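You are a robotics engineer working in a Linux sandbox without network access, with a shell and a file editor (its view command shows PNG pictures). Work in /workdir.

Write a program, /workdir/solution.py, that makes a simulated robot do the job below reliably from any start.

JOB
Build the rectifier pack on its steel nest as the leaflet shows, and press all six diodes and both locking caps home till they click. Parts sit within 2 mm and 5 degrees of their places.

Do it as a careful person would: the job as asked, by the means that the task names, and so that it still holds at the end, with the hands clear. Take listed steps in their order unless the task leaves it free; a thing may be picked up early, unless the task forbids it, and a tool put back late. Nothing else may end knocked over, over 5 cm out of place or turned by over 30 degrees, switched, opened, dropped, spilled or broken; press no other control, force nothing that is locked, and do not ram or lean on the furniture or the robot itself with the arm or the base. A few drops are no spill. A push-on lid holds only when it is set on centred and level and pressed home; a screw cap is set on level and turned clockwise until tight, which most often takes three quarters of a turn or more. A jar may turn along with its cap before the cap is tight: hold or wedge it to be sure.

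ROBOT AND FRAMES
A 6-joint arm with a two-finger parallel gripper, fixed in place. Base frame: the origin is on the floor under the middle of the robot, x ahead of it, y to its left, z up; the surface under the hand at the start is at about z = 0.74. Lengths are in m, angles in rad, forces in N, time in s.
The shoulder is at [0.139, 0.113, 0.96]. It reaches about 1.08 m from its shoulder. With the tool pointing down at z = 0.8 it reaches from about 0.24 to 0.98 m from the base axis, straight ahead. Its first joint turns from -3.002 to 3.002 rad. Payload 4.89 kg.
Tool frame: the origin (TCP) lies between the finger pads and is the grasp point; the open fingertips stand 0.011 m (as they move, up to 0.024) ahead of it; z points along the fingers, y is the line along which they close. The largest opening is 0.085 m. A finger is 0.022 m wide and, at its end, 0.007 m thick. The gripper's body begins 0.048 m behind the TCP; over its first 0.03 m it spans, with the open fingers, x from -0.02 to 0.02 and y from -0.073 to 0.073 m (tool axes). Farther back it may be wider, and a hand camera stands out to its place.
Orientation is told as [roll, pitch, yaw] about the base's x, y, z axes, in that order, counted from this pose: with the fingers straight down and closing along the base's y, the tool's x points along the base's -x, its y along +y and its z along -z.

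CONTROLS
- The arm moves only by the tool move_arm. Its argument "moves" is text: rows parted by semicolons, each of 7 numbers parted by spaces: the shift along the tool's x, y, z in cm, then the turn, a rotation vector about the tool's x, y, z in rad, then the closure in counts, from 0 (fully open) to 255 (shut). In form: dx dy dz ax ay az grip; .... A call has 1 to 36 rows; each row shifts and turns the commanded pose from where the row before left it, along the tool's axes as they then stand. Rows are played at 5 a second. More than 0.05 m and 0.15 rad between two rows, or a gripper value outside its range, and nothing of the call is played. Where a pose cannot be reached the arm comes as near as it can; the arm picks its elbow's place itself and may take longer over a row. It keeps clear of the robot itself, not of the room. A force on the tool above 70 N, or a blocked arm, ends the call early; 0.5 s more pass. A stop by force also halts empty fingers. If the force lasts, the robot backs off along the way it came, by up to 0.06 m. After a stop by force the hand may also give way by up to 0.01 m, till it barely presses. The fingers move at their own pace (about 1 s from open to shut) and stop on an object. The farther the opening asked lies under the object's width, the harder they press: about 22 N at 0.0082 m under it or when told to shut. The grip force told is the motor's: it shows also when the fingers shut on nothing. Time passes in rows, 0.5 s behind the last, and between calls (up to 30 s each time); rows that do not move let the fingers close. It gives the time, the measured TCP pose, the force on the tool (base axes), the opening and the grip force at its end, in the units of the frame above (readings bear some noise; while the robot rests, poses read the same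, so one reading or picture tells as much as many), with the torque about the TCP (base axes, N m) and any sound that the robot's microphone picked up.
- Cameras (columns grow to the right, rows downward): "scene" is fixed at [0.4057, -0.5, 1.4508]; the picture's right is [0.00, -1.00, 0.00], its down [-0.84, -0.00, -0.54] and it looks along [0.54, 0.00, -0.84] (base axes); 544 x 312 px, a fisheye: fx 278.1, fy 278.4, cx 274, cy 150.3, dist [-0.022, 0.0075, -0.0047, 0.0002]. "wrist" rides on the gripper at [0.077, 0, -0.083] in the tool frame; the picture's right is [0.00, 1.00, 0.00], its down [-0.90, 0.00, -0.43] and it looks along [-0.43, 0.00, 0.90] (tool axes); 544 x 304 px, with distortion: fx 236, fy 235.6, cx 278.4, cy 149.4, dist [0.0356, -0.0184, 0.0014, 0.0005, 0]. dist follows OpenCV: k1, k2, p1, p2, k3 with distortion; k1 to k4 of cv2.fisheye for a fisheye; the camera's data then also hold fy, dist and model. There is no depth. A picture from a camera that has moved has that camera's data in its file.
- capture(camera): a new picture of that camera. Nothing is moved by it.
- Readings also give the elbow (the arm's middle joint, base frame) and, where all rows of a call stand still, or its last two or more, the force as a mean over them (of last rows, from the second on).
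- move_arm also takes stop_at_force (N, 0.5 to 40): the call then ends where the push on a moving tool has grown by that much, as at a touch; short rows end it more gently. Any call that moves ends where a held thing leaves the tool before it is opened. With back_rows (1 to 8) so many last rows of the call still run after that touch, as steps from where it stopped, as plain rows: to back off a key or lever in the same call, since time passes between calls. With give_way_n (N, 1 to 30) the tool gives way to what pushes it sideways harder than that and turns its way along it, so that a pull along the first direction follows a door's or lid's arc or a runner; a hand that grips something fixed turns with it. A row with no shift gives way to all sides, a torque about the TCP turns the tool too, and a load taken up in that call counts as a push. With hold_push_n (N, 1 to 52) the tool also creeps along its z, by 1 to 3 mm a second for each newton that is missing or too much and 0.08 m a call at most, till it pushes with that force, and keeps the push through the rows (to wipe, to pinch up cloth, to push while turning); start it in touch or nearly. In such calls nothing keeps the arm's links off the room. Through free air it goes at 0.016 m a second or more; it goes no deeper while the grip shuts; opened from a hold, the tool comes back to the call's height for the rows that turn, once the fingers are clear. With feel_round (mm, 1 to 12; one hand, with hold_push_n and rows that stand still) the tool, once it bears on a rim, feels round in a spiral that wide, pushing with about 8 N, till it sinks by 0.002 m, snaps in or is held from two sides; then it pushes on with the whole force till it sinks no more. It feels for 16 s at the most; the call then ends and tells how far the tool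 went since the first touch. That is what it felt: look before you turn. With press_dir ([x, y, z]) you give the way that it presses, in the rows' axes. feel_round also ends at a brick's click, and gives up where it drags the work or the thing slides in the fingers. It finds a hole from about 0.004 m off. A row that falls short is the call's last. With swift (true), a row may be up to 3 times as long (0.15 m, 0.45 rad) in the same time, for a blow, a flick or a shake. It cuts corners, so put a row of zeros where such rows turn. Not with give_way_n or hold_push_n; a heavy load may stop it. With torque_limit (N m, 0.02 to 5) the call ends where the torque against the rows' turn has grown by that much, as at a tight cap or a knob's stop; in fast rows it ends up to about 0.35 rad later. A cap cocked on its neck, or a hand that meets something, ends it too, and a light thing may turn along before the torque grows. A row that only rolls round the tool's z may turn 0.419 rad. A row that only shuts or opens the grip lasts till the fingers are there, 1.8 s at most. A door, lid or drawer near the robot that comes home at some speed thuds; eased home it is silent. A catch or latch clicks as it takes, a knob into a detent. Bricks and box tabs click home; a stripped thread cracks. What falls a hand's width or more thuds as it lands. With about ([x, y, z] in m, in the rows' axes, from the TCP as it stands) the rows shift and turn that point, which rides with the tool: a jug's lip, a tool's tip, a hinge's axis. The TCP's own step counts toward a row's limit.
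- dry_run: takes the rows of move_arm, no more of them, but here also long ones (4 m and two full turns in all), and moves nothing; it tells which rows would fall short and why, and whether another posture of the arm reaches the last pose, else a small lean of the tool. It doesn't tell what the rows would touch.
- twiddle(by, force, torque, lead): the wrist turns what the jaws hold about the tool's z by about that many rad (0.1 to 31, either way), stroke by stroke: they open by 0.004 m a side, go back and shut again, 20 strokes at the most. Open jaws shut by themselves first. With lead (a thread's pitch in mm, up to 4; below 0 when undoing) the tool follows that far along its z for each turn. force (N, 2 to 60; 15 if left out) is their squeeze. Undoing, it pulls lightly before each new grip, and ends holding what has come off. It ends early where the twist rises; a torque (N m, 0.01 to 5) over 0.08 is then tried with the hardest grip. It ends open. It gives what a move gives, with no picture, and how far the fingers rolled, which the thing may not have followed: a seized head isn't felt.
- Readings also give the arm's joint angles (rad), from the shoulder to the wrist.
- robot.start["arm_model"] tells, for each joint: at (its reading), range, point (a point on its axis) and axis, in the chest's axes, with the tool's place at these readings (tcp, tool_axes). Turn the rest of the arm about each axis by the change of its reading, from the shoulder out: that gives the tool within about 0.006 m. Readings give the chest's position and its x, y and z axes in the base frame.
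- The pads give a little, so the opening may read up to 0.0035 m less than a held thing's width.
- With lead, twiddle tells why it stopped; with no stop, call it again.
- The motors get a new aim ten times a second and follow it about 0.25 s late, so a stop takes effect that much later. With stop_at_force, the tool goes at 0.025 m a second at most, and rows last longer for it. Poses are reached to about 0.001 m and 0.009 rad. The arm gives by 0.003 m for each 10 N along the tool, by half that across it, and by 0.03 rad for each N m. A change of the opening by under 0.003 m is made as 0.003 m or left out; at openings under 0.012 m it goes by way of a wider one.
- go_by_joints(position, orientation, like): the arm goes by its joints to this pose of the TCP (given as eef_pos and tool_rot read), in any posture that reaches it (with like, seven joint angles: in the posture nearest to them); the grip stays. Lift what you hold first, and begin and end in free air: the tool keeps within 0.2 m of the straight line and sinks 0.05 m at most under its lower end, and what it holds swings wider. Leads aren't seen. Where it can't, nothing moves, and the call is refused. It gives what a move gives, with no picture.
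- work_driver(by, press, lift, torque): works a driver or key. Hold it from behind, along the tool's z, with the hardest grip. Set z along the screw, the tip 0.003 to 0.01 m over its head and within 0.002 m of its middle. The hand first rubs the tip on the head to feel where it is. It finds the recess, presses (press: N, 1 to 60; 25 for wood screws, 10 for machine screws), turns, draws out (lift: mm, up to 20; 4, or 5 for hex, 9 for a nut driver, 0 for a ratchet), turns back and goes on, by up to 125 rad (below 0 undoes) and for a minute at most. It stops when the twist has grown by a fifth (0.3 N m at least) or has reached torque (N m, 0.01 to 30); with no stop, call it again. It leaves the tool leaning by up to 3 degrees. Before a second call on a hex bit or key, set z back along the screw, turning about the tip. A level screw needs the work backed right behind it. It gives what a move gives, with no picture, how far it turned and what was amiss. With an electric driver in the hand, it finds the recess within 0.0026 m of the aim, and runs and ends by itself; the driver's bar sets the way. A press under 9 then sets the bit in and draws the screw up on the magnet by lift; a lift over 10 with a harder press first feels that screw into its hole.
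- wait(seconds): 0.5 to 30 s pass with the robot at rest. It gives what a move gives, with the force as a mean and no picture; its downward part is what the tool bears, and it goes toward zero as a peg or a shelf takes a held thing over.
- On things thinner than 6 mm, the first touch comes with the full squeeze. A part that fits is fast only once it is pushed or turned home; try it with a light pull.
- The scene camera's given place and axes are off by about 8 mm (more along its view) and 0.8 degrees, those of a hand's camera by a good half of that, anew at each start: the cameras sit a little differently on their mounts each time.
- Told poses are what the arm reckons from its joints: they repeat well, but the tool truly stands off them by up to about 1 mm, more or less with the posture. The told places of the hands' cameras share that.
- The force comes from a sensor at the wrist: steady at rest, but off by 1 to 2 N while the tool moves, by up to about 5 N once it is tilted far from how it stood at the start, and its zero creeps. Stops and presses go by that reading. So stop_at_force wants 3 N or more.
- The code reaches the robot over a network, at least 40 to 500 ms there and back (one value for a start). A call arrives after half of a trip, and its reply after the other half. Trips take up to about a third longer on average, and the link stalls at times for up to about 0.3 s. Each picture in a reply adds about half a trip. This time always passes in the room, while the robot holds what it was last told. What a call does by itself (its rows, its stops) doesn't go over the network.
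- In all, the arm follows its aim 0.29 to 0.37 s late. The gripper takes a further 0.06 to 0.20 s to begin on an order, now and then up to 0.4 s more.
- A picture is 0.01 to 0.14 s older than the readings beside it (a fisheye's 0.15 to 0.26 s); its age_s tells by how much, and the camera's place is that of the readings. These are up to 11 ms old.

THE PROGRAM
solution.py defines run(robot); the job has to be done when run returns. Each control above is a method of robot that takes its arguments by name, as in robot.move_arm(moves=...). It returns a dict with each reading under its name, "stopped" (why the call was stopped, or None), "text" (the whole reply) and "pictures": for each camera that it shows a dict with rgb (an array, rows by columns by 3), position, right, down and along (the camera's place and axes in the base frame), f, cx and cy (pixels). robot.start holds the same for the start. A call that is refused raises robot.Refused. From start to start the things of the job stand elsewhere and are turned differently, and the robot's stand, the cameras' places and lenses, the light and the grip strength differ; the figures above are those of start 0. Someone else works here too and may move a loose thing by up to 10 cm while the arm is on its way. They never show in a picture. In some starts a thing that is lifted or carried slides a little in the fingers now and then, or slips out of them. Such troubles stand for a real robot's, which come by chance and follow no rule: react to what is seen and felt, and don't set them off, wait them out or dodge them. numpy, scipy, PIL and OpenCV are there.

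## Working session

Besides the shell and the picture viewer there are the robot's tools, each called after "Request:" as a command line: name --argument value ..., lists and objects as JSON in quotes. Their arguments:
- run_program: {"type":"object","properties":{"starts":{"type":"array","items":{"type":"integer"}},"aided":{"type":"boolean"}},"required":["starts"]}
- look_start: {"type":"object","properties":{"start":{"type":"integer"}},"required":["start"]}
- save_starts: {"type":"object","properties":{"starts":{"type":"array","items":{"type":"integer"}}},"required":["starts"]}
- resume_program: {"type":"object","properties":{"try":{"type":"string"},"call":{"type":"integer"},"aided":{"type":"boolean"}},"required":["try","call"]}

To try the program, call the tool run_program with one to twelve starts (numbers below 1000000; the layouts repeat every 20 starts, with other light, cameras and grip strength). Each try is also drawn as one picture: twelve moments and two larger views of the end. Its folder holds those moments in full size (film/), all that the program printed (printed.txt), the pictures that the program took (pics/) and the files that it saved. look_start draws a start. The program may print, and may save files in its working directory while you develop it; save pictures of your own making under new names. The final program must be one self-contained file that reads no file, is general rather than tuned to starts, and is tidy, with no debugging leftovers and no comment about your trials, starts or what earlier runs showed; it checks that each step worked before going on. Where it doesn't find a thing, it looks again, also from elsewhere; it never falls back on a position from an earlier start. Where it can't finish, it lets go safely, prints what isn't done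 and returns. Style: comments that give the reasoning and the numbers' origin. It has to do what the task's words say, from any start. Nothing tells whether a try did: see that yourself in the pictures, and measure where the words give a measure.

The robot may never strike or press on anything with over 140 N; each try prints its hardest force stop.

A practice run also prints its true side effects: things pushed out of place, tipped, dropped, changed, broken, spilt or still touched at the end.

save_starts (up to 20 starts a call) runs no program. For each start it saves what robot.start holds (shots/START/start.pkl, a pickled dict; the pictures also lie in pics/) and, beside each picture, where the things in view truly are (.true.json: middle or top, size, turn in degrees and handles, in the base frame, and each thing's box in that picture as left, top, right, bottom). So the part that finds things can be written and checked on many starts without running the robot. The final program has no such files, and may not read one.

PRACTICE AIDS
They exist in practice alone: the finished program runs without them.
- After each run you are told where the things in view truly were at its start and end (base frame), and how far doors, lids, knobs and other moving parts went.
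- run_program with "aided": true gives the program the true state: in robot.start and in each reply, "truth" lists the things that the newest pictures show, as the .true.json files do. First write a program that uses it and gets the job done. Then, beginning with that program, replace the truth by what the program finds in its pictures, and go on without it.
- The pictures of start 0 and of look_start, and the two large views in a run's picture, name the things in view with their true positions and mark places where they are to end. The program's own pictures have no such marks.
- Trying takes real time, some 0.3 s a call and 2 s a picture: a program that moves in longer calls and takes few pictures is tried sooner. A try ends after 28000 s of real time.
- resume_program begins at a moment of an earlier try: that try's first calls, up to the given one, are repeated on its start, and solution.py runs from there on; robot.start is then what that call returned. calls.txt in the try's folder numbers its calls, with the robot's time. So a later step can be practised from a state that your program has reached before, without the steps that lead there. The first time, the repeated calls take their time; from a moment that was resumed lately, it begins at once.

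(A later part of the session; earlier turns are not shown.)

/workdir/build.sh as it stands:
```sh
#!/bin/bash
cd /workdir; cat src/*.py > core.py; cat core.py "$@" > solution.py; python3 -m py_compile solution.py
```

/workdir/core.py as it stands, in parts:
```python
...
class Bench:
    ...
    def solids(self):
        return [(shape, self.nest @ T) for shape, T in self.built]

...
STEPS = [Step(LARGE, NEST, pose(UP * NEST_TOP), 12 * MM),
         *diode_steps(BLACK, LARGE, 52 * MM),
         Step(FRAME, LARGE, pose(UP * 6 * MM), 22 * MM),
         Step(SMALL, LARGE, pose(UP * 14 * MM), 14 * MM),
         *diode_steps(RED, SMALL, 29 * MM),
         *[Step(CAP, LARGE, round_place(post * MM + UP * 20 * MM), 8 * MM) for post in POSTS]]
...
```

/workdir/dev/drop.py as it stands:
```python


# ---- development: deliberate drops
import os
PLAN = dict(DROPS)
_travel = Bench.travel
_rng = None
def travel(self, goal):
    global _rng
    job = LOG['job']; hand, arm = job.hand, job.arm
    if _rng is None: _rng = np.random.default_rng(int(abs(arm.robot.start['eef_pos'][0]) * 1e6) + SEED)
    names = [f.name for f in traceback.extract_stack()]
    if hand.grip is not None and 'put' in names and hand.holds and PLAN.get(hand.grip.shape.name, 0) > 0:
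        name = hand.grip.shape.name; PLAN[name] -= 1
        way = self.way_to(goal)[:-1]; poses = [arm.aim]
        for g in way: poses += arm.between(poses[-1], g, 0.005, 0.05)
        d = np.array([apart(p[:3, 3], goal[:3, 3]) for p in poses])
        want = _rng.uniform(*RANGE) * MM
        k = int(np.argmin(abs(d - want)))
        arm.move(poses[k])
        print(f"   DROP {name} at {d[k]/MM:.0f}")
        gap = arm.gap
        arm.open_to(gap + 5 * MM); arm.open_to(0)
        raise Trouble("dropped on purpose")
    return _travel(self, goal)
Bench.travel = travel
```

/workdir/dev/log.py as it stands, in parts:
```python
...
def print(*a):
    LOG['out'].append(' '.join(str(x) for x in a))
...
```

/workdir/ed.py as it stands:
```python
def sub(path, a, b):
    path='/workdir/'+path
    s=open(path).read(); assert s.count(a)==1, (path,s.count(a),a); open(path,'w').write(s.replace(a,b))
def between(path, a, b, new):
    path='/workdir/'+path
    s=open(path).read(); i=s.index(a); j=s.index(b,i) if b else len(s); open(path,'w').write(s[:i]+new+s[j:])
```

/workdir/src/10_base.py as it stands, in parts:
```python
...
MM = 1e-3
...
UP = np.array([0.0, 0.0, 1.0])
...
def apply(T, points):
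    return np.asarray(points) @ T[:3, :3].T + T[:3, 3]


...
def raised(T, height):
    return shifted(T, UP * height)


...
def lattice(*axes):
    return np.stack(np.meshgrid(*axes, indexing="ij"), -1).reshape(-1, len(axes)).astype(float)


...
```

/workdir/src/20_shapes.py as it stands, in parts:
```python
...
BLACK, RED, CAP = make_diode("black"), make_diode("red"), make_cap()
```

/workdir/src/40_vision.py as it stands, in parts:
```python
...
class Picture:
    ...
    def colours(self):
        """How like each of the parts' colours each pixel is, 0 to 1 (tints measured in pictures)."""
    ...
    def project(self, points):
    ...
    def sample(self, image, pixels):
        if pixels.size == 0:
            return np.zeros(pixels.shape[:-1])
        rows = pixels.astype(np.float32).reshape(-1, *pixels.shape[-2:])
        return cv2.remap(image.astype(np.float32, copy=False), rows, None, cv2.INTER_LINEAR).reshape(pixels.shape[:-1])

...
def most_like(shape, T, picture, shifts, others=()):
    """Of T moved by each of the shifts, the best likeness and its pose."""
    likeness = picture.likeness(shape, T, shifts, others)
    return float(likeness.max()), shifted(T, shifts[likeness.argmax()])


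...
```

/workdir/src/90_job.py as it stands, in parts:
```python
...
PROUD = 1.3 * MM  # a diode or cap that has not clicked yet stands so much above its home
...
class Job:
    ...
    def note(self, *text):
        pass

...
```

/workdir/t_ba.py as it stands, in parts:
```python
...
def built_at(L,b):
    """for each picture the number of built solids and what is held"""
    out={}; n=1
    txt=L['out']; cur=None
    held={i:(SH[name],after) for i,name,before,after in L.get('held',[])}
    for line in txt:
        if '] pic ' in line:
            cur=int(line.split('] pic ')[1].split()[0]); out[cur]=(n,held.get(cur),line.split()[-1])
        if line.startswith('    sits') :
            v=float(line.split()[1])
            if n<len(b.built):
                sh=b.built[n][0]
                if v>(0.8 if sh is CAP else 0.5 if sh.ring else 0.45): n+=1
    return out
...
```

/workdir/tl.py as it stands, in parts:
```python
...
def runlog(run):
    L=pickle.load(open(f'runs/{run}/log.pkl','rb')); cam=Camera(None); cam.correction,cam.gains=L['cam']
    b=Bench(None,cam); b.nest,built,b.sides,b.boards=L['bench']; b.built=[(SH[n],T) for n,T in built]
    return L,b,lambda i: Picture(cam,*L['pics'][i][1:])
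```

View /workdir/v/a.png

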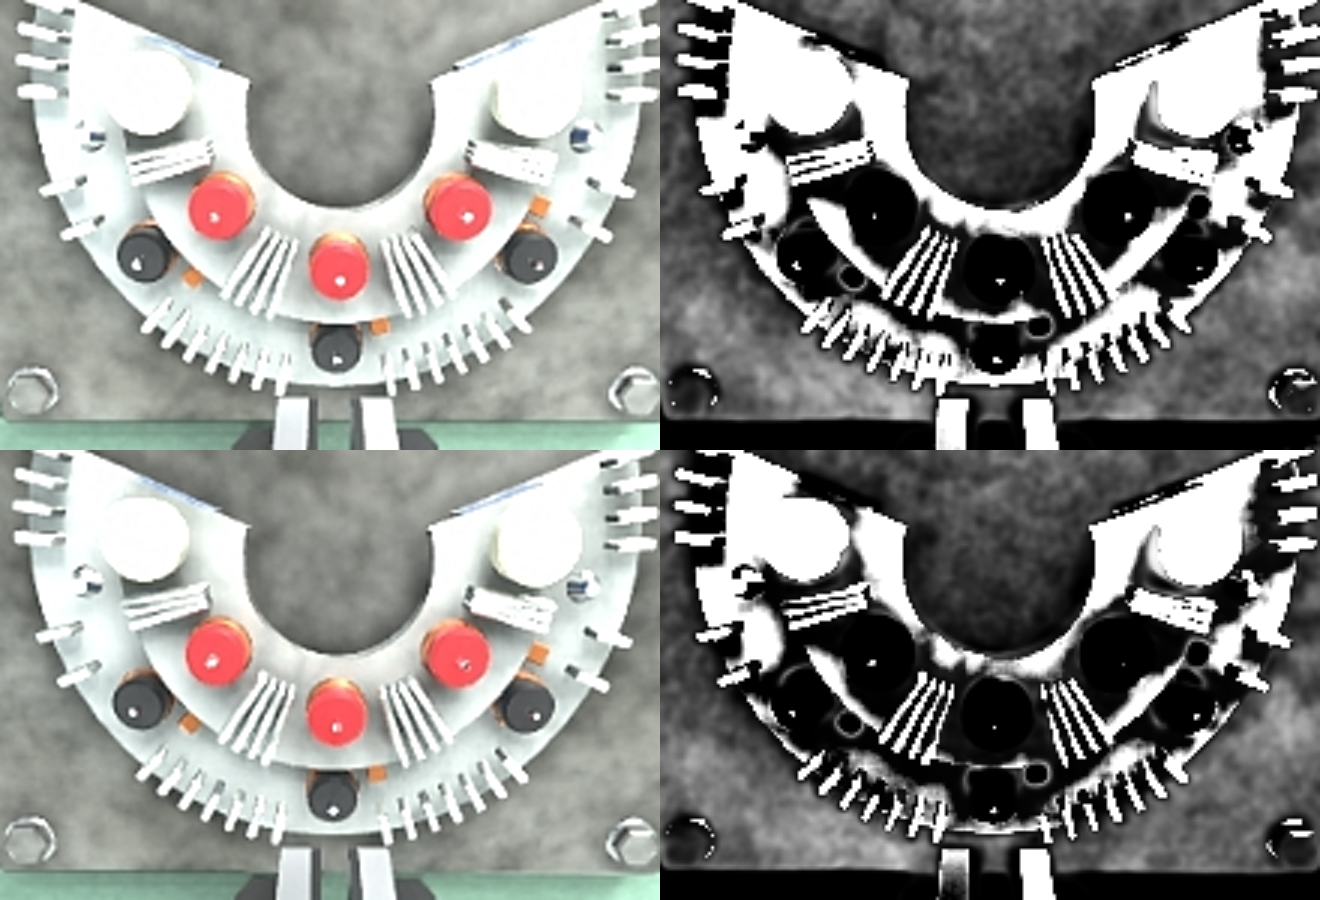

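```bash
cd /workdir && sed -i 's/v>(0.8 if sh is CAP else 0.5 if sh.ring else 0.45)/v>(0.5 if sh.ring else 0.45)/' t_ba.py && cat > t_cs.py <<'EOF'
from t_ba import *
for run in sys.argv[1:]:
    L,b,P=runlog(run); B=built_at(L,b); out=[]
    for i,(n,h,who) in B.items():
        if who.endswith('look_at_pack') and n>=9:
            p=P(i)
            for st in STEPS[-2:]:
                seat=b.solids[1][1]@st.place
                post=p.project(apply(seat,np.outer(np.arange(2,9)*MM,UP)))
                out.append(f"{p.sample(p.colours['cream'],post).mean():.2f}")
            out.append('|')
    print(run,*out)
EOF
python3 t_cs.py $(cd runs; ls -d 019_* 020_*)
```

```text
019_start12 0.00 0.00 | 1.00 0.00 | 1.00 1.00 |
019_start13 0.00 0.00 | 0.99 0.00 | 1.00 1.00 |
019_start14
019_start15 0.00 0.00 | 0.97 0.00 | 0.96 0.62 |
019_start16 0.00 0.00 | 1.00 0.00 | 0.90 1.00 |
019_start17 0.00 0.00 | 0.97 0.00 | 0.97 1.00 |
019_start18 0.00 0.00 | 0.82 0.00 | 1.00 1.00 |
019_start19 0.00 0.00 | 1.00 0.00 | 1.00 0.83 | 1.00 0.79 |
019_start20 0.00 0.00 | 1.00 0.00 | 1.00 1.00 |
019_start21 0.00 0.00 | 0.99 0.00 | 0.99 0.97 |
019_start22 0.00 0.00 | 1.00 0.00 | 1.00 1.00 |
019_start23 0.00 0.00 | 1.00 0.00 | 1.00 1.00 |
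020_start0 0.00 0.00 | 1.00 0.00 | 1.00 1.00 |
020_start1 0.00 0.00 | 0.92 0.00 | 0.90 1.00 |
020_start14 0.00 0.00 | 1.00 0.00 | 1.00 0.94 |
020_start19 0.00 0.00 | 1.00 0.00 | 1.00 0.86 |
020_start24 0.00 0.00 | 0.99 0.00 | 1.00 1.00 |
020_start25 0.00 0.00 | 1.00 0.00 | 1.00 1.00 |
020_start26 0.00 0.00 | 1.00 0.00 | 1.00 0.99 |
020_start27 0.00 0.00 | 1.00 0.00 | 1.00 1.00 |
020_start28 0.00 0.00 | 1.00 0.00 | 1.00 1.00 | 1.00 1.00 | 1.00 1.00 |
020_start29 0.00 0.00 | 1.00 0.00 | 1.00 0.99 |
020_start30 0.00 0.00 | 1.00 0.00 | 1.00 0.00 | 1.00 1.00 |
020_start31 0.00 0.00 | 1.00 0.00 | 1.00 1.00 |
```

```bash
cd /workdir && cat > e1.py <<'EOF'
from ed import *
between('src/90_job.py','        near = lattice(*[np.arange(-1.5, 1.6, 0.5)','    def press','''        if shape is CAP:  # on bright aluminium it may show no outline; but it hides the brass post
            post = picture.project(apply(seat, np.outer(np.arange(2, 9) * MM, UP)))
            self.note("sits", 0.25 + picture.sample(picture.colours["cream"], post).mean())
            return seat if picture.sample(picture.colours["cream"], post).mean() > 0.2 else None
        near = lattice(*[np.arange(-1.5, 1.6, 0.5) * MM] * 2, [0])
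        score = most_like(shape, raised(seat, PROUD), picture, near, solids)[0]
        self.note("sits", score)
        return seat if score > 0.45 else None  # an empty pocket scores 0.3 at most, a filled one 0.7 or more

''')
EOF
python3 e1.py; cat > dev/cfg.py <<'EOF'

DROPS = {"locking cap": 2, "black diode": 2, "red diode": 2}
SEED, RANGE = 0, (0, 90)
EOF
./build.sh dev/log.py dev/cfg.py dev/drop.py
```

```text
(no output)
```

Request:
run_program --starts '[9,11,12,13,16,17]'

```text
start 9: the program ran to its end; ended at 2062 s after 710 calls; force stops 0; side effects: none; picture: runs/021_start9/film.png
truly, at the start (base frame, m): large heat sink middle [0.69, 0.175, 0.754], turned -143.0 degrees; lead frame middle [0.724, -0.209, 0.744], turned -170.0 degrees; small heat sink middle [0.849, 0.114, 0.747], turned 170.0 degrees; black diode middle [0.91, -0.045, 0.746], turned -65.0 degrees; black diode middle [0.569, -0.059, 0.746], turned 171.0 degrees; black diode middle [0.604, 0.046, 0.746], turned -31.0 degrees; red diode middle [0.633, -0.103, 0.746], turned 142.0 degrees; red diode middle [0.862, -0.089, 0.746], turned -10.0 degrees; locking cap middle [0.636, -0.253, 0.746], turned 161.0 degrees; regulator carton middle [0.637, 0.305, 0.75], turned -4.0 degrees; bearing carton middle [0.752, 0.305, 0.748], turned -85.0 degrees; brown mailer right inner wall middle [0.683, 0.412, 0.741], turned to 0.0 degrees (shut 90.0, open 0.0); brown mailer right wall top middle [0.683, 0.449, 0.741], turned to 0.0 degrees (shut 90.0, open 0.0)
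truly, at the end (base frame, m): large heat sink middle [0.747, -0.02, 0.77], turned -90.0 degrees; lead frame middle [0.744, -0.019, 0.766], turned -90.0 degrees; small heat sink middle [0.741, -0.021, 0.777], turned -90.0 degrees; black diode middle [0.757, 0.022, 0.768], turned 75.0 degrees; black diode middle [0.779, -0.02, 0.768], turned -44.0 degrees; black diode middle [0.757, -0.063, 0.768], turned -46.0 degrees; red diode middle [0.756, -0.021, 0.782], turned -43.0 degrees; red diode middle [0.744, 0.003, 0.782], turned 72.0 degrees; red diode middle [0.744, -0.045, 0.782], turned 75.0 degrees; locking cap middle [0.744, -0.069, 0.769], turned -161.0 degrees; locking cap middle [0.636, -0.253, 0.746], turned 161.0 degrees; rectifier leaflet middle [1.068, 0.038, 0.873], turned -85.0 degrees
truly, parts that move: brown mailer right inner wall turns from 90 (shut) to 0 (open) degrees: 0 at the start, 0 to 0 on the way, 0 at the end; brown mailer right wall top turns from 90 (shut) to 0 (open) degrees: 0 at the start, 0 to 0 on the way, 0 at the end; brown mailer right back ear turns from 90 (shut) to 0 (open) degrees: 0 at the start, 0 to 0 on the way, 0 at the end; brown mailer right outer wall turns from 90 (shut) to 0 (open) degrees: -0 at the start, -0 to -0 on the way, -0 at the end
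real s 2515 cpu 1167 pics 136 left 2 ['the fingers missed the black diode', 'row 5: the held thing left the tool', "the red diode doesn't sit in its place", 'row 3: the held thing left the tool', 'the fingers missed the locking cap', 'the locking cap had to be drawn out of a corner', 'the locking cap had to be drawn out of a corner', 'the locking cap had to be drawn out of a corner', 'the locking cap had to be drawn out of a corner', 'the locking cap had to be drawn out of a corner', 'the locking cap had to be drawn out of a corner', 'the locking cap had to be drawn out of a corner', 'the locking cap had to be drawn out of a corner', 'the locking cap had to be drawn out of a corner', 'the locking cap had to be drawn out of a corner', 'the locking cap had to be drawn out of a corner', 'the locking cap had to be drawn out of a corner', 'the locking cap had to be drawn out of a corner'] ['Stopping: the locking cap could not be fitted. Not fitted: locking cap, locking cap.']

start 11: the program ran to its end; ended at 1208 s after 554 calls; force stops 0; side effects: none; picture: runs/021_start11/film.png
truly, at the start (base frame, m): large heat sink middle [0.618, 0.221, 0.754], turned -5.0 degrees; lead frame middle [0.788, 0.295, 0.744], turned -136.0 degrees; small heat sink middle [0.873, 0.187, 0.747], turned 167.0 degrees; black diode middle [0.812, -0.125, 0.746], turned 60.0 degrees; black diode middle [0.833, -0.076, 0.746], turned -29.0 degrees; black diode middle [0.903, -0.066, 0.746], turned 7.0 degrees; red diode middle [0.63, 0.114, 0.746], turned -110.0 degrees; locking cap middle [0.605, -0.27, 0.746], turned 49.0 degrees; locking cap middle [0.806, -0.229, 0.746], turned -88.0 degrees
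truly, at the end (base frame, m): large heat sink middle [0.747, 0.08, 0.77], turned -90.0 degrees; lead frame middle [0.743, 0.081, 0.766], turned -90.0 degrees; small heat sink middle [0.741, 0.079, 0.777], turned -90.0 degrees; black diode middle [0.757, 0.122, 0.768], turned 74.0 degrees; black diode middle [0.779, 0.08, 0.768], turned -117.0 degrees; black diode middle [0.757, 0.037, 0.768], turned 117.0 degrees; red diode middle [0.744, 0.055, 0.782], turned -34.0 degrees; red diode middle [0.756, 0.079, 0.782], turned -3.0 degrees; red diode middle [0.744, 0.103, 0.782], turned 70.0 degrees; locking cap middle [0.722, 0.115, 0.782], turned 42.0 degrees; locking cap middle [0.722, 0.044, 0.782], turned 102.0 degrees; bearing carton middle [0.752, 0.405, 0.748], turned -85.0 degrees; regulator carton middle [0.637, 0.405, 0.75], turned -4.0 degrees; rectifier leaflet middle [1.072, 0.04, 0.873], turned -94.0 degrees; brush carton middle [0.847, 0.49, 0.748], turned -98.0 degrees; brown mailer right inner wall middle [0.683, 0.512, 0.741], turned to 0.0 degrees (shut 90.0, open 0.0)
truly, parts that move: brown mailer right inner wall turns from 90 (shut) to 0 (open) degrees: 0 at the start, 0 to 0 on the way, 0 at the end; brown mailer right wall top turns from 90 (shut) to 0 (open) degrees: 0 at the start, 0 to 0 on the way, 0 at the end; brown mailer right back ear turns from 90 (shut) to 0 (open) degrees: 0 at the start, 0 to 0 on the way, 0 at the end; brown mailer right outer wall turns from 90 (shut) to 0 (open) degrees: -0 at the start, -0 to -0 on the way, -0 at the end; brown mailer right lid wing turns from 90 (shut) to 0 (open) degrees: 0 at the start, 0 to 0 on the way, 0 at the end; brown mailer right front ear turns from 90 (shut) to 0 (open) degrees: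 -0 at the start, -0 to -0 on the way, -0 at the end; brown mailer back wall turns from 90 (shut) to 0 (open) degrees: -0 at the start, -0 to -0 on the way, -0 at the end
real s 1144 cpu 147 pics 103 left 0 ['row 10: the held thing left the tool'] []

start 12: the program ran to its end; ended at 1039 s after 449 calls; force stops 0; side effects: none; picture: runs/021_start12/film.png
truly, at the start (base frame, m): large heat sink middle [0.661, 0.271, 0.754], turned 44.0 degrees; lead frame middle [0.809, 0.297, 0.744], turned -143.0 degrees; small heat sink middle [0.859, 0.167, 0.747], turned -106.0 degrees; black diode middle [0.585, 0.031, 0.746], turned 93.0 degrees; black diode middle [0.859, 0.002, 0.746], turned -38.0 degrees; black diode middle [0.59, -0.279, 0.746], turned 163.0 degrees; red diode middle [0.583, 0.104, 0.746], turned -177.0 degrees; red diode middle [0.707, -0.157, 0.746], turned 134.0 degrees; red diode middle [0.546, -0.053, 0.746], turned -93.0 degrees; locking cap middle [0.89, -0.102, 0.746], turned 19.0 degrees; locking cap middle [0.64, 0.004, 0.746], turned 34.0 degrees; rectifier leaflet middle [1.028, 0.012, 0.873], turned -93.0 degrees
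truly, at the end (base frame, m): large heat sink middle [0.759, 0.069, 0.778], turned -96.0 degrees; lead frame middle [0.809, 0.297, 0.744], turned -143.0 degrees; small heat sink middle [0.859, 0.167, 0.747], turned -106.0 degrees; black diode middle [0.627, 0.06, 0.75], turned -55.0 degrees; black diode middle [0.859, 0.002, 0.746], turned -38.0 degrees; black diode middle [0.588, 0.03, 0.75], turned 133.0 degrees; red diode middle [0.583, 0.104, 0.746], turned -177.0 degrees; red diode middle [0.707, -0.157, 0.746], turned 134.0 degrees; red diode middle [0.546, -0.053, 0.746], turned -93.0 degrees; locking cap middle [0.89, -0.102, 0.746], turned 19.0 degrees; locking cap middle [0.64, 0.004, 0.746], turned 34.0 degrees; regulator carton middle [0.637, 0.405, 0.75], turned -4.0 degrees; rectifier leaflet middle [1.028, 0.012, 0.873], turned -93.0 degrees; bearing carton middle [0.752, 0.405, 0.748], turned -85.0 degrees
truly, parts that move: brown mailer right inner wall turns from 90 (shut) to 0 (open) degrees: 0 at the start, 0 to 0 on the way, 0 at the end; brown mailer right wall top turns from 90 (shut) to 0 (open) degrees: 0 at the start, 0 to 0 on the way, 0 at the end; brown mailer right back ear turns from 90 (shut) to 0 (open) degrees: 0 at the start, 0 to 0 on the way, 0 at the end; brown mailer right outer wall turns from 90 (shut) to 0 (open) degrees: -0 at the start, -0 to -0 on the way, -0 at the end; brown mailer right front ear turns from 90 (shut) to 0 (open) degrees: -0 at the start, -0 to -0 on the way, -0 at the end
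real s 827 cpu 97 pics 94 left 10 ['a finger came down on something beside the black diode', 'a finger came down on something beside the black diode', 'a finger came down on something beside the black diode', 'a finger came down on something beside the black diode', 'a finger came down on something beside the black diode', 'a finger came down on something beside the black diode', "the black diode won't go into its place", "the black diode won't go into its place", "the black diode won't go into its place", "the black diode won't go into its place", "the black diode won't go into its place", "the black diode won't go into its place", "the black diode won't go into its place", "the black diode won't go into its place"] ['Stopping: the black diode could not be fitted. Not fitted: black diode, black diode, black diode, lead frame, small heat sink, red diode, red diode, red diode, locking cap, locking cap.']

start 13: the program ran to its end; ended at 1293 s after 602 calls; force stops 0; side effects: none; picture: runs/021_start13/film.png
truly, at the start (base frame, m): large heat sink middle [0.509, 0.283, 0.754], turned 30.0 degrees; lead frame middle [0.653, 0.282, 0.744], turned -93.0 degrees; small heat sink middle [0.761, 0.31, 0.747], turned -70.0 degrees; black diode middle [0.478, -0.201, 0.746], turned 37.0 degrees; black diode middle [0.529, 0.134, 0.746], turned -5.0 degrees; black diode middle [0.721, 0.06, 0.746], turned 167.0 degrees; red diode middle [0.773, 0.035, 0.746], turned 90.0 degrees; locking cap middle [0.575, 0.124, 0.746], turned -179.0 degrees; locking cap middle [0.744, 0.097, 0.746], turned -127.0 degrees; regulator carton middle [0.537, 0.455, 0.75], turned -4.0 degrees
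truly, at the end (base frame, m): large heat sink middle [0.647, 0.13, 0.77], turned -90.0 degrees; lead frame middle [0.644, 0.131, 0.766], turned -90.0 degrees; small heat sink middle [0.641, 0.129, 0.777], turned -90.0 degrees; black diode middle [0.657, 0.172, 0.768], turned 71.0 degrees; black diode middle [0.679, 0.13, 0.768], turned -165.0 degrees; black diode middle [0.657, 0.087, 0.768], turned 109.0 degrees; red diode middle [0.644, 0.153, 0.782], turned 87.0 degrees; red diode middle [0.656, 0.129, 0.782], turned 74.0 degrees; red diode middle [0.644, 0.105, 0.782], turned 121.0 degrees; locking cap middle [0.622, 0.094, 0.782], turned -45.0 degrees; locking cap middle [0.622, 0.165, 0.782], turned -126.0 degrees; rectifier leaflet middle [0.934, 0.165, 0.873], turned -88.0 degrees; bearing carton middle [0.652, 0.455, 0.748], turned -85.0 degrees; regulator carton middle [0.537, 0.455, 0.75], turned -4.0 degrees; brush carton middle [0.747, 0.54, 0.748], turned -98.0 degrees; brown mailer right inner wall middle [0.583, 0.562, 0.741], turned to 0.0 degrees (shut 90.0, open 0.0)
truly, parts that move: brown mailer right inner wall turns from 90 (shut) to 0 (open) degrees: 0 at the start, 0 to 0 on the way, 0 at the end; brown mailer right wall top turns from 90 (shut) to 0 (open) degrees: 0 at the start, 0 to 0 on the way, 0 at the end; brown mailer right outer wall turns from 90 (shut) to 0 (open) degrees: -0 at the start, -0 to -0 on the way, -0 at the end; brown mailer right front ear turns from 90 (shut) to 0 (open) degrees: -0 at the start, -0 to -0 on the way, -0 at the end; brown mailer right back ear turns from 90 (shut) to 0 (open) degrees: 0 at the start, 0 to 0 on the way, 0 at the end; brown mailer right lid wing turns from 90 (shut) to 0 (open)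 degrees: 0 at the start, 0 to 0 on the way, 0 at the end; brown mailer back wall turns from 90 (shut) to 0 (open) degrees: -0 at the start, -0 to -0 on the way, -0 at the end; brown mailer front wall turns from 90 (shut) to 0 (open) degrees: 0 at the start, 0 to 0 on the way, 0 at the end
real s 1268 cpu 217 pics 116 left 0 [] []

start 16: the program ran to its end; ended at 1323 s after 561 calls; force stops 0; side effects: none; picture: runs/021_start16/film.png
truly, at the start (base frame, m): large heat sink middle [0.576, 0.013, 0.754], turned -133.0 degrees; lead frame middle [0.615, 0.211, 0.744], turned -31.0 degrees; small heat sink middle [0.831, 0.032, 0.747], turned 169.0 degrees; black diode middle [0.634, 0.13, 0.746], turned -61.0 degrees; black diode middle [0.779, -0.138, 0.746], turned -48.0 degrees; black diode middle [0.633, -0.099, 0.746], turned -144.0 degrees; red diode middle [0.607, -0.159, 0.746], turned -41.0 degrees; red diode middle [0.516, -0.136, 0.746], turned 36.0 degrees; red diode middle [0.785, -0.038, 0.746], turned 175.0 degrees; locking cap middle [0.647, -0.235, 0.746], turned -137.0 degrees
truly, at the end (base frame, m): large heat sink middle [0.697, 0.03, 0.77], turned -90.0 degrees; lead frame middle [0.694, 0.032, 0.766], turned -90.0 degrees; small heat sink middle [0.691, 0.031, 0.777], turned -90.0 degrees; bearing carton middle [0.702, 0.355, 0.748], turned -85.0 degrees; regulator carton middle [0.587, 0.355, 0.75], turned -4.0 degrees; brown mailer right inner wall middle [0.633, 0.462, 0.741], turned to 0.0 degrees (shut 90.0, open 0.0); brown mailer right wall top middle [0.633, 0.499, 0.741], turned to 0.0 degrees (shut 90.0, open 0.0); brush carton middle [0.797, 0.44, 0.748], turned -98.0 degrees; brown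 mailer right outer wall middle [0.633, 0.537, 0.741], turned to -0.0 degrees (shut 90.0, open 0.0); brown mailer right back ear middle [0.723, 0.55, 0.741], turned to 0.0 degrees (shut 90.0, open 0.0); brown mailer right front ear middle [0.543, 0.55, 0.741], turned to -0.0 degrees (shut 90.0, open 0.0); brown mailer right lid wing middle [0.813, 0.557, 0.741], turned to 0.0 degrees (shut 90.0, open 0.0); brown mailer middle [0.633, 0.66, 0.741], turned -90.0 degrees; brown mailer back wall middle [0.724, 0.66, 0.741], turned to -0.0 degrees (shut 90.0, open 0.0); brown mailer front wall middle [0.542, 0.66, 0.741], turned to 0.0 degrees (shut 90.0, open 0.0); brown mailer lid middle [0.813, 0.66, 0.741], turned to -0.0 degrees (shut 90.0, open 0.0)
truly, parts that move: brown mailer right inner wall turns from 90 (shut) to 0 (open) degrees: 0 at the start, 0 to 0 on the way, 0 at the end; brown mailer right wall top turns from 90 (shut) to 0 (open) degrees: 0 at the start, 0 to 0 on the way, 0 at the end; brown mailer right back ear turns from 90 (shut) to 0 (open) degrees: 0 at the start, 0 to 0 on the way, 0 at the end; brown mailer right outer wall turns from 90 (shut) to 0 (open) degrees: -0 at the start, -0 to -0 on the way, -0 at the end; brown mailer right front ear turns from 90 (shut) to 0 (open) degrees: -0 at the start, -0 to -0 on the way, -0 at the end; brown mailer right lid wing turns from 90 (shut) to 0 (open) degrees: 0 at the start, 0 to 0 on the way, 0 at the end; brown mailer back wall turns from 90 (shut) to 0 (open) degrees: -0 at the start, -0 to -0 on the way, -0 at the end; brown mailer lid turns from 90 (shut) to 0 (open) degrees: -0 at the start, -0 to -0 on the way, -0 at the end
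real s 1241 cpu 285 pics 139 left 1 ['no loose locking cap is to be seen'] ['Stopping: no loose locking cap is to be seen. Not fitted: locking cap.']

start 17: the program ran to its end; ended at 1238 s after 602 calls; force stops 0; side effects: none; picture: runs/021_start17/film.png
truly, at the start (base frame, m): large heat sink middle [0.558, 0.129, 0.754], turned -170.0 degrees; lead frame middle [0.697, 0.216, 0.744], turned -86.0 degrees; small heat sink middle [0.808, 0.18, 0.747], turned -25.0 degrees; black diode middle [0.569, -0.208, 0.746], turned 37.0 degrees; red diode middle [0.647, -0.153, 0.746], turned -44.0 degrees; red diode middle [0.562, -0.042, 0.746], turned 80.0 degrees; locking cap middle [0.586, -0.075, 0.746], turned 95.0 degrees; locking cap middle [0.572, -0.261, 0.746], turned 178.0 degrees; regulator carton middle [0.587, 0.355, 0.75], turned -4.0 degrees
truly, at the end (base frame, m): large heat sink middle [0.697, 0.03, 0.77], turned -90.0 degrees; lead frame middle [0.694, 0.032, 0.766], turned -90.0 degrees; small heat sink middle [0.691, 0.03, 0.777], turned -90.0 degrees; black diode middle [0.707, -0.012, 0.768], turned 114.0 degrees; black diode middle [0.707, 0.073, 0.768], turned 70.0 degrees; black diode middle [0.729, 0.03, 0.768], turned 123.0 degrees; red diode middle [0.694, 0.054, 0.782], turned 73.0 degrees; red diode middle [0.706, 0.03, 0.782], turned -62.0 degrees; red diode middle [0.694, 0.006, 0.782], turned 108.0 degrees; locking cap middle [0.672, -0.005, 0.782], turned 125.0 degrees; locking cap middle [0.672, 0.066, 0.782], turned -175.0 degrees; bearing carton middle [0.702, 0.355, 0.748], turned -85.0 degrees; regulator carton middle [0.587, 0.355, 0.75], turned -4.0 degrees; rectifier leaflet middle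 [1.029, 0.057, 0.873], turned -98.0 degrees; brush carton middle [0.797, 0.44, 0.748], turned -98.0 degrees; brown mailer right inner wall middle [0.633, 0.462, 0.741], turned to 0.0 degrees (shut 90.0, open 0.0)
truly, parts that move: brown mailer right inner wall turns from 90 (shut) to 0 (open) degrees: 0 at the start, 0 to 0 on the way, 0 at the end; brown mailer right wall top turns from 90 (shut) to 0 (open) degrees: 0 at the start, 0 to 0 on the way, 0 at the end; brown mailer right back ear turns from 90 (shut) to 0 (open) degrees: 0 at the start, 0 to 0 on the way, 0 at the end; brown mailer right outer wall turns from 90 (shut) to 0 (open) degrees: -0 at the start, -0 to -0 on the way, -0 at the end; brown mailer right front ear turns from 90 (shut) to 0 (open) degrees: -0 at the start, -0 to -0 on the way, -0 at the end; brown mailer right lid wing turns from 90 (shut) to 0 (open) degrees: 0 at the start, 0 to 0 on the way, 0 at the end
solution.py:1484: RuntimeWarning: invalid value encountered in arcsin
  askew = abs(np.arcsin(T[:3, 2] @ axes[:, 1]))
real s 1183 cpu 148 pics 109 left 0 ['the red diode had to be drawn out of a corner', 'the red diode had to be drawn out of a corner'] []
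```

```bash
cd /workdir && ls && wc -l src/*.py && cat build.sh && ls runs | tail -20
```

```text
__pycache__
ba.py
ba8.pkl
build.sh
cands.pkl
cc.npy
core.py
dev
e1.py
ed.py
edges.py
geo.py
lg.sh
lib0.py
mont.py
old
pad.pkl
pics
recm.py
runs
sheet.py
shots
show.py
solution.py
src
start0
survey.pkl
t1.py
t10.py
t11.py
t2.py
t3.py
t4.py
t5.py
t6.py
t7.py
t8.py
t9.py
t_ba.py
t_cal.py
t_cal2.py
t_cc.py
t_cf.py
t_cs.py
t_fing.py
t_pad.py
t_pad2.py
t_st.py
t_v.py
t_x.py
tl.py
v
   115 src/10_base.py
   250 src/20_shapes.py
   181 src/30_arm.py
   316 src/40_vision.py
   282 src/50_bench.py
   261 src/60_find.py
    94 src/70_grips.py
   285 src/80_hand.py
   217 src/90_job.py
  2001 total
#!/bin/bash
cd /workdir; cat src/*.py > core.py; cat core.py "$@" > solution.py; python3 -m py_compile solution.py
019_start22
019_start23
020_start0
020_start1
020_start14
020_start19
020_start24
020_start25
020_start26
020_start27
020_start28
020_start29
020_start30
020_start31
021_start11
021_start12
021_start13
021_start16
021_start17
021_start9
```

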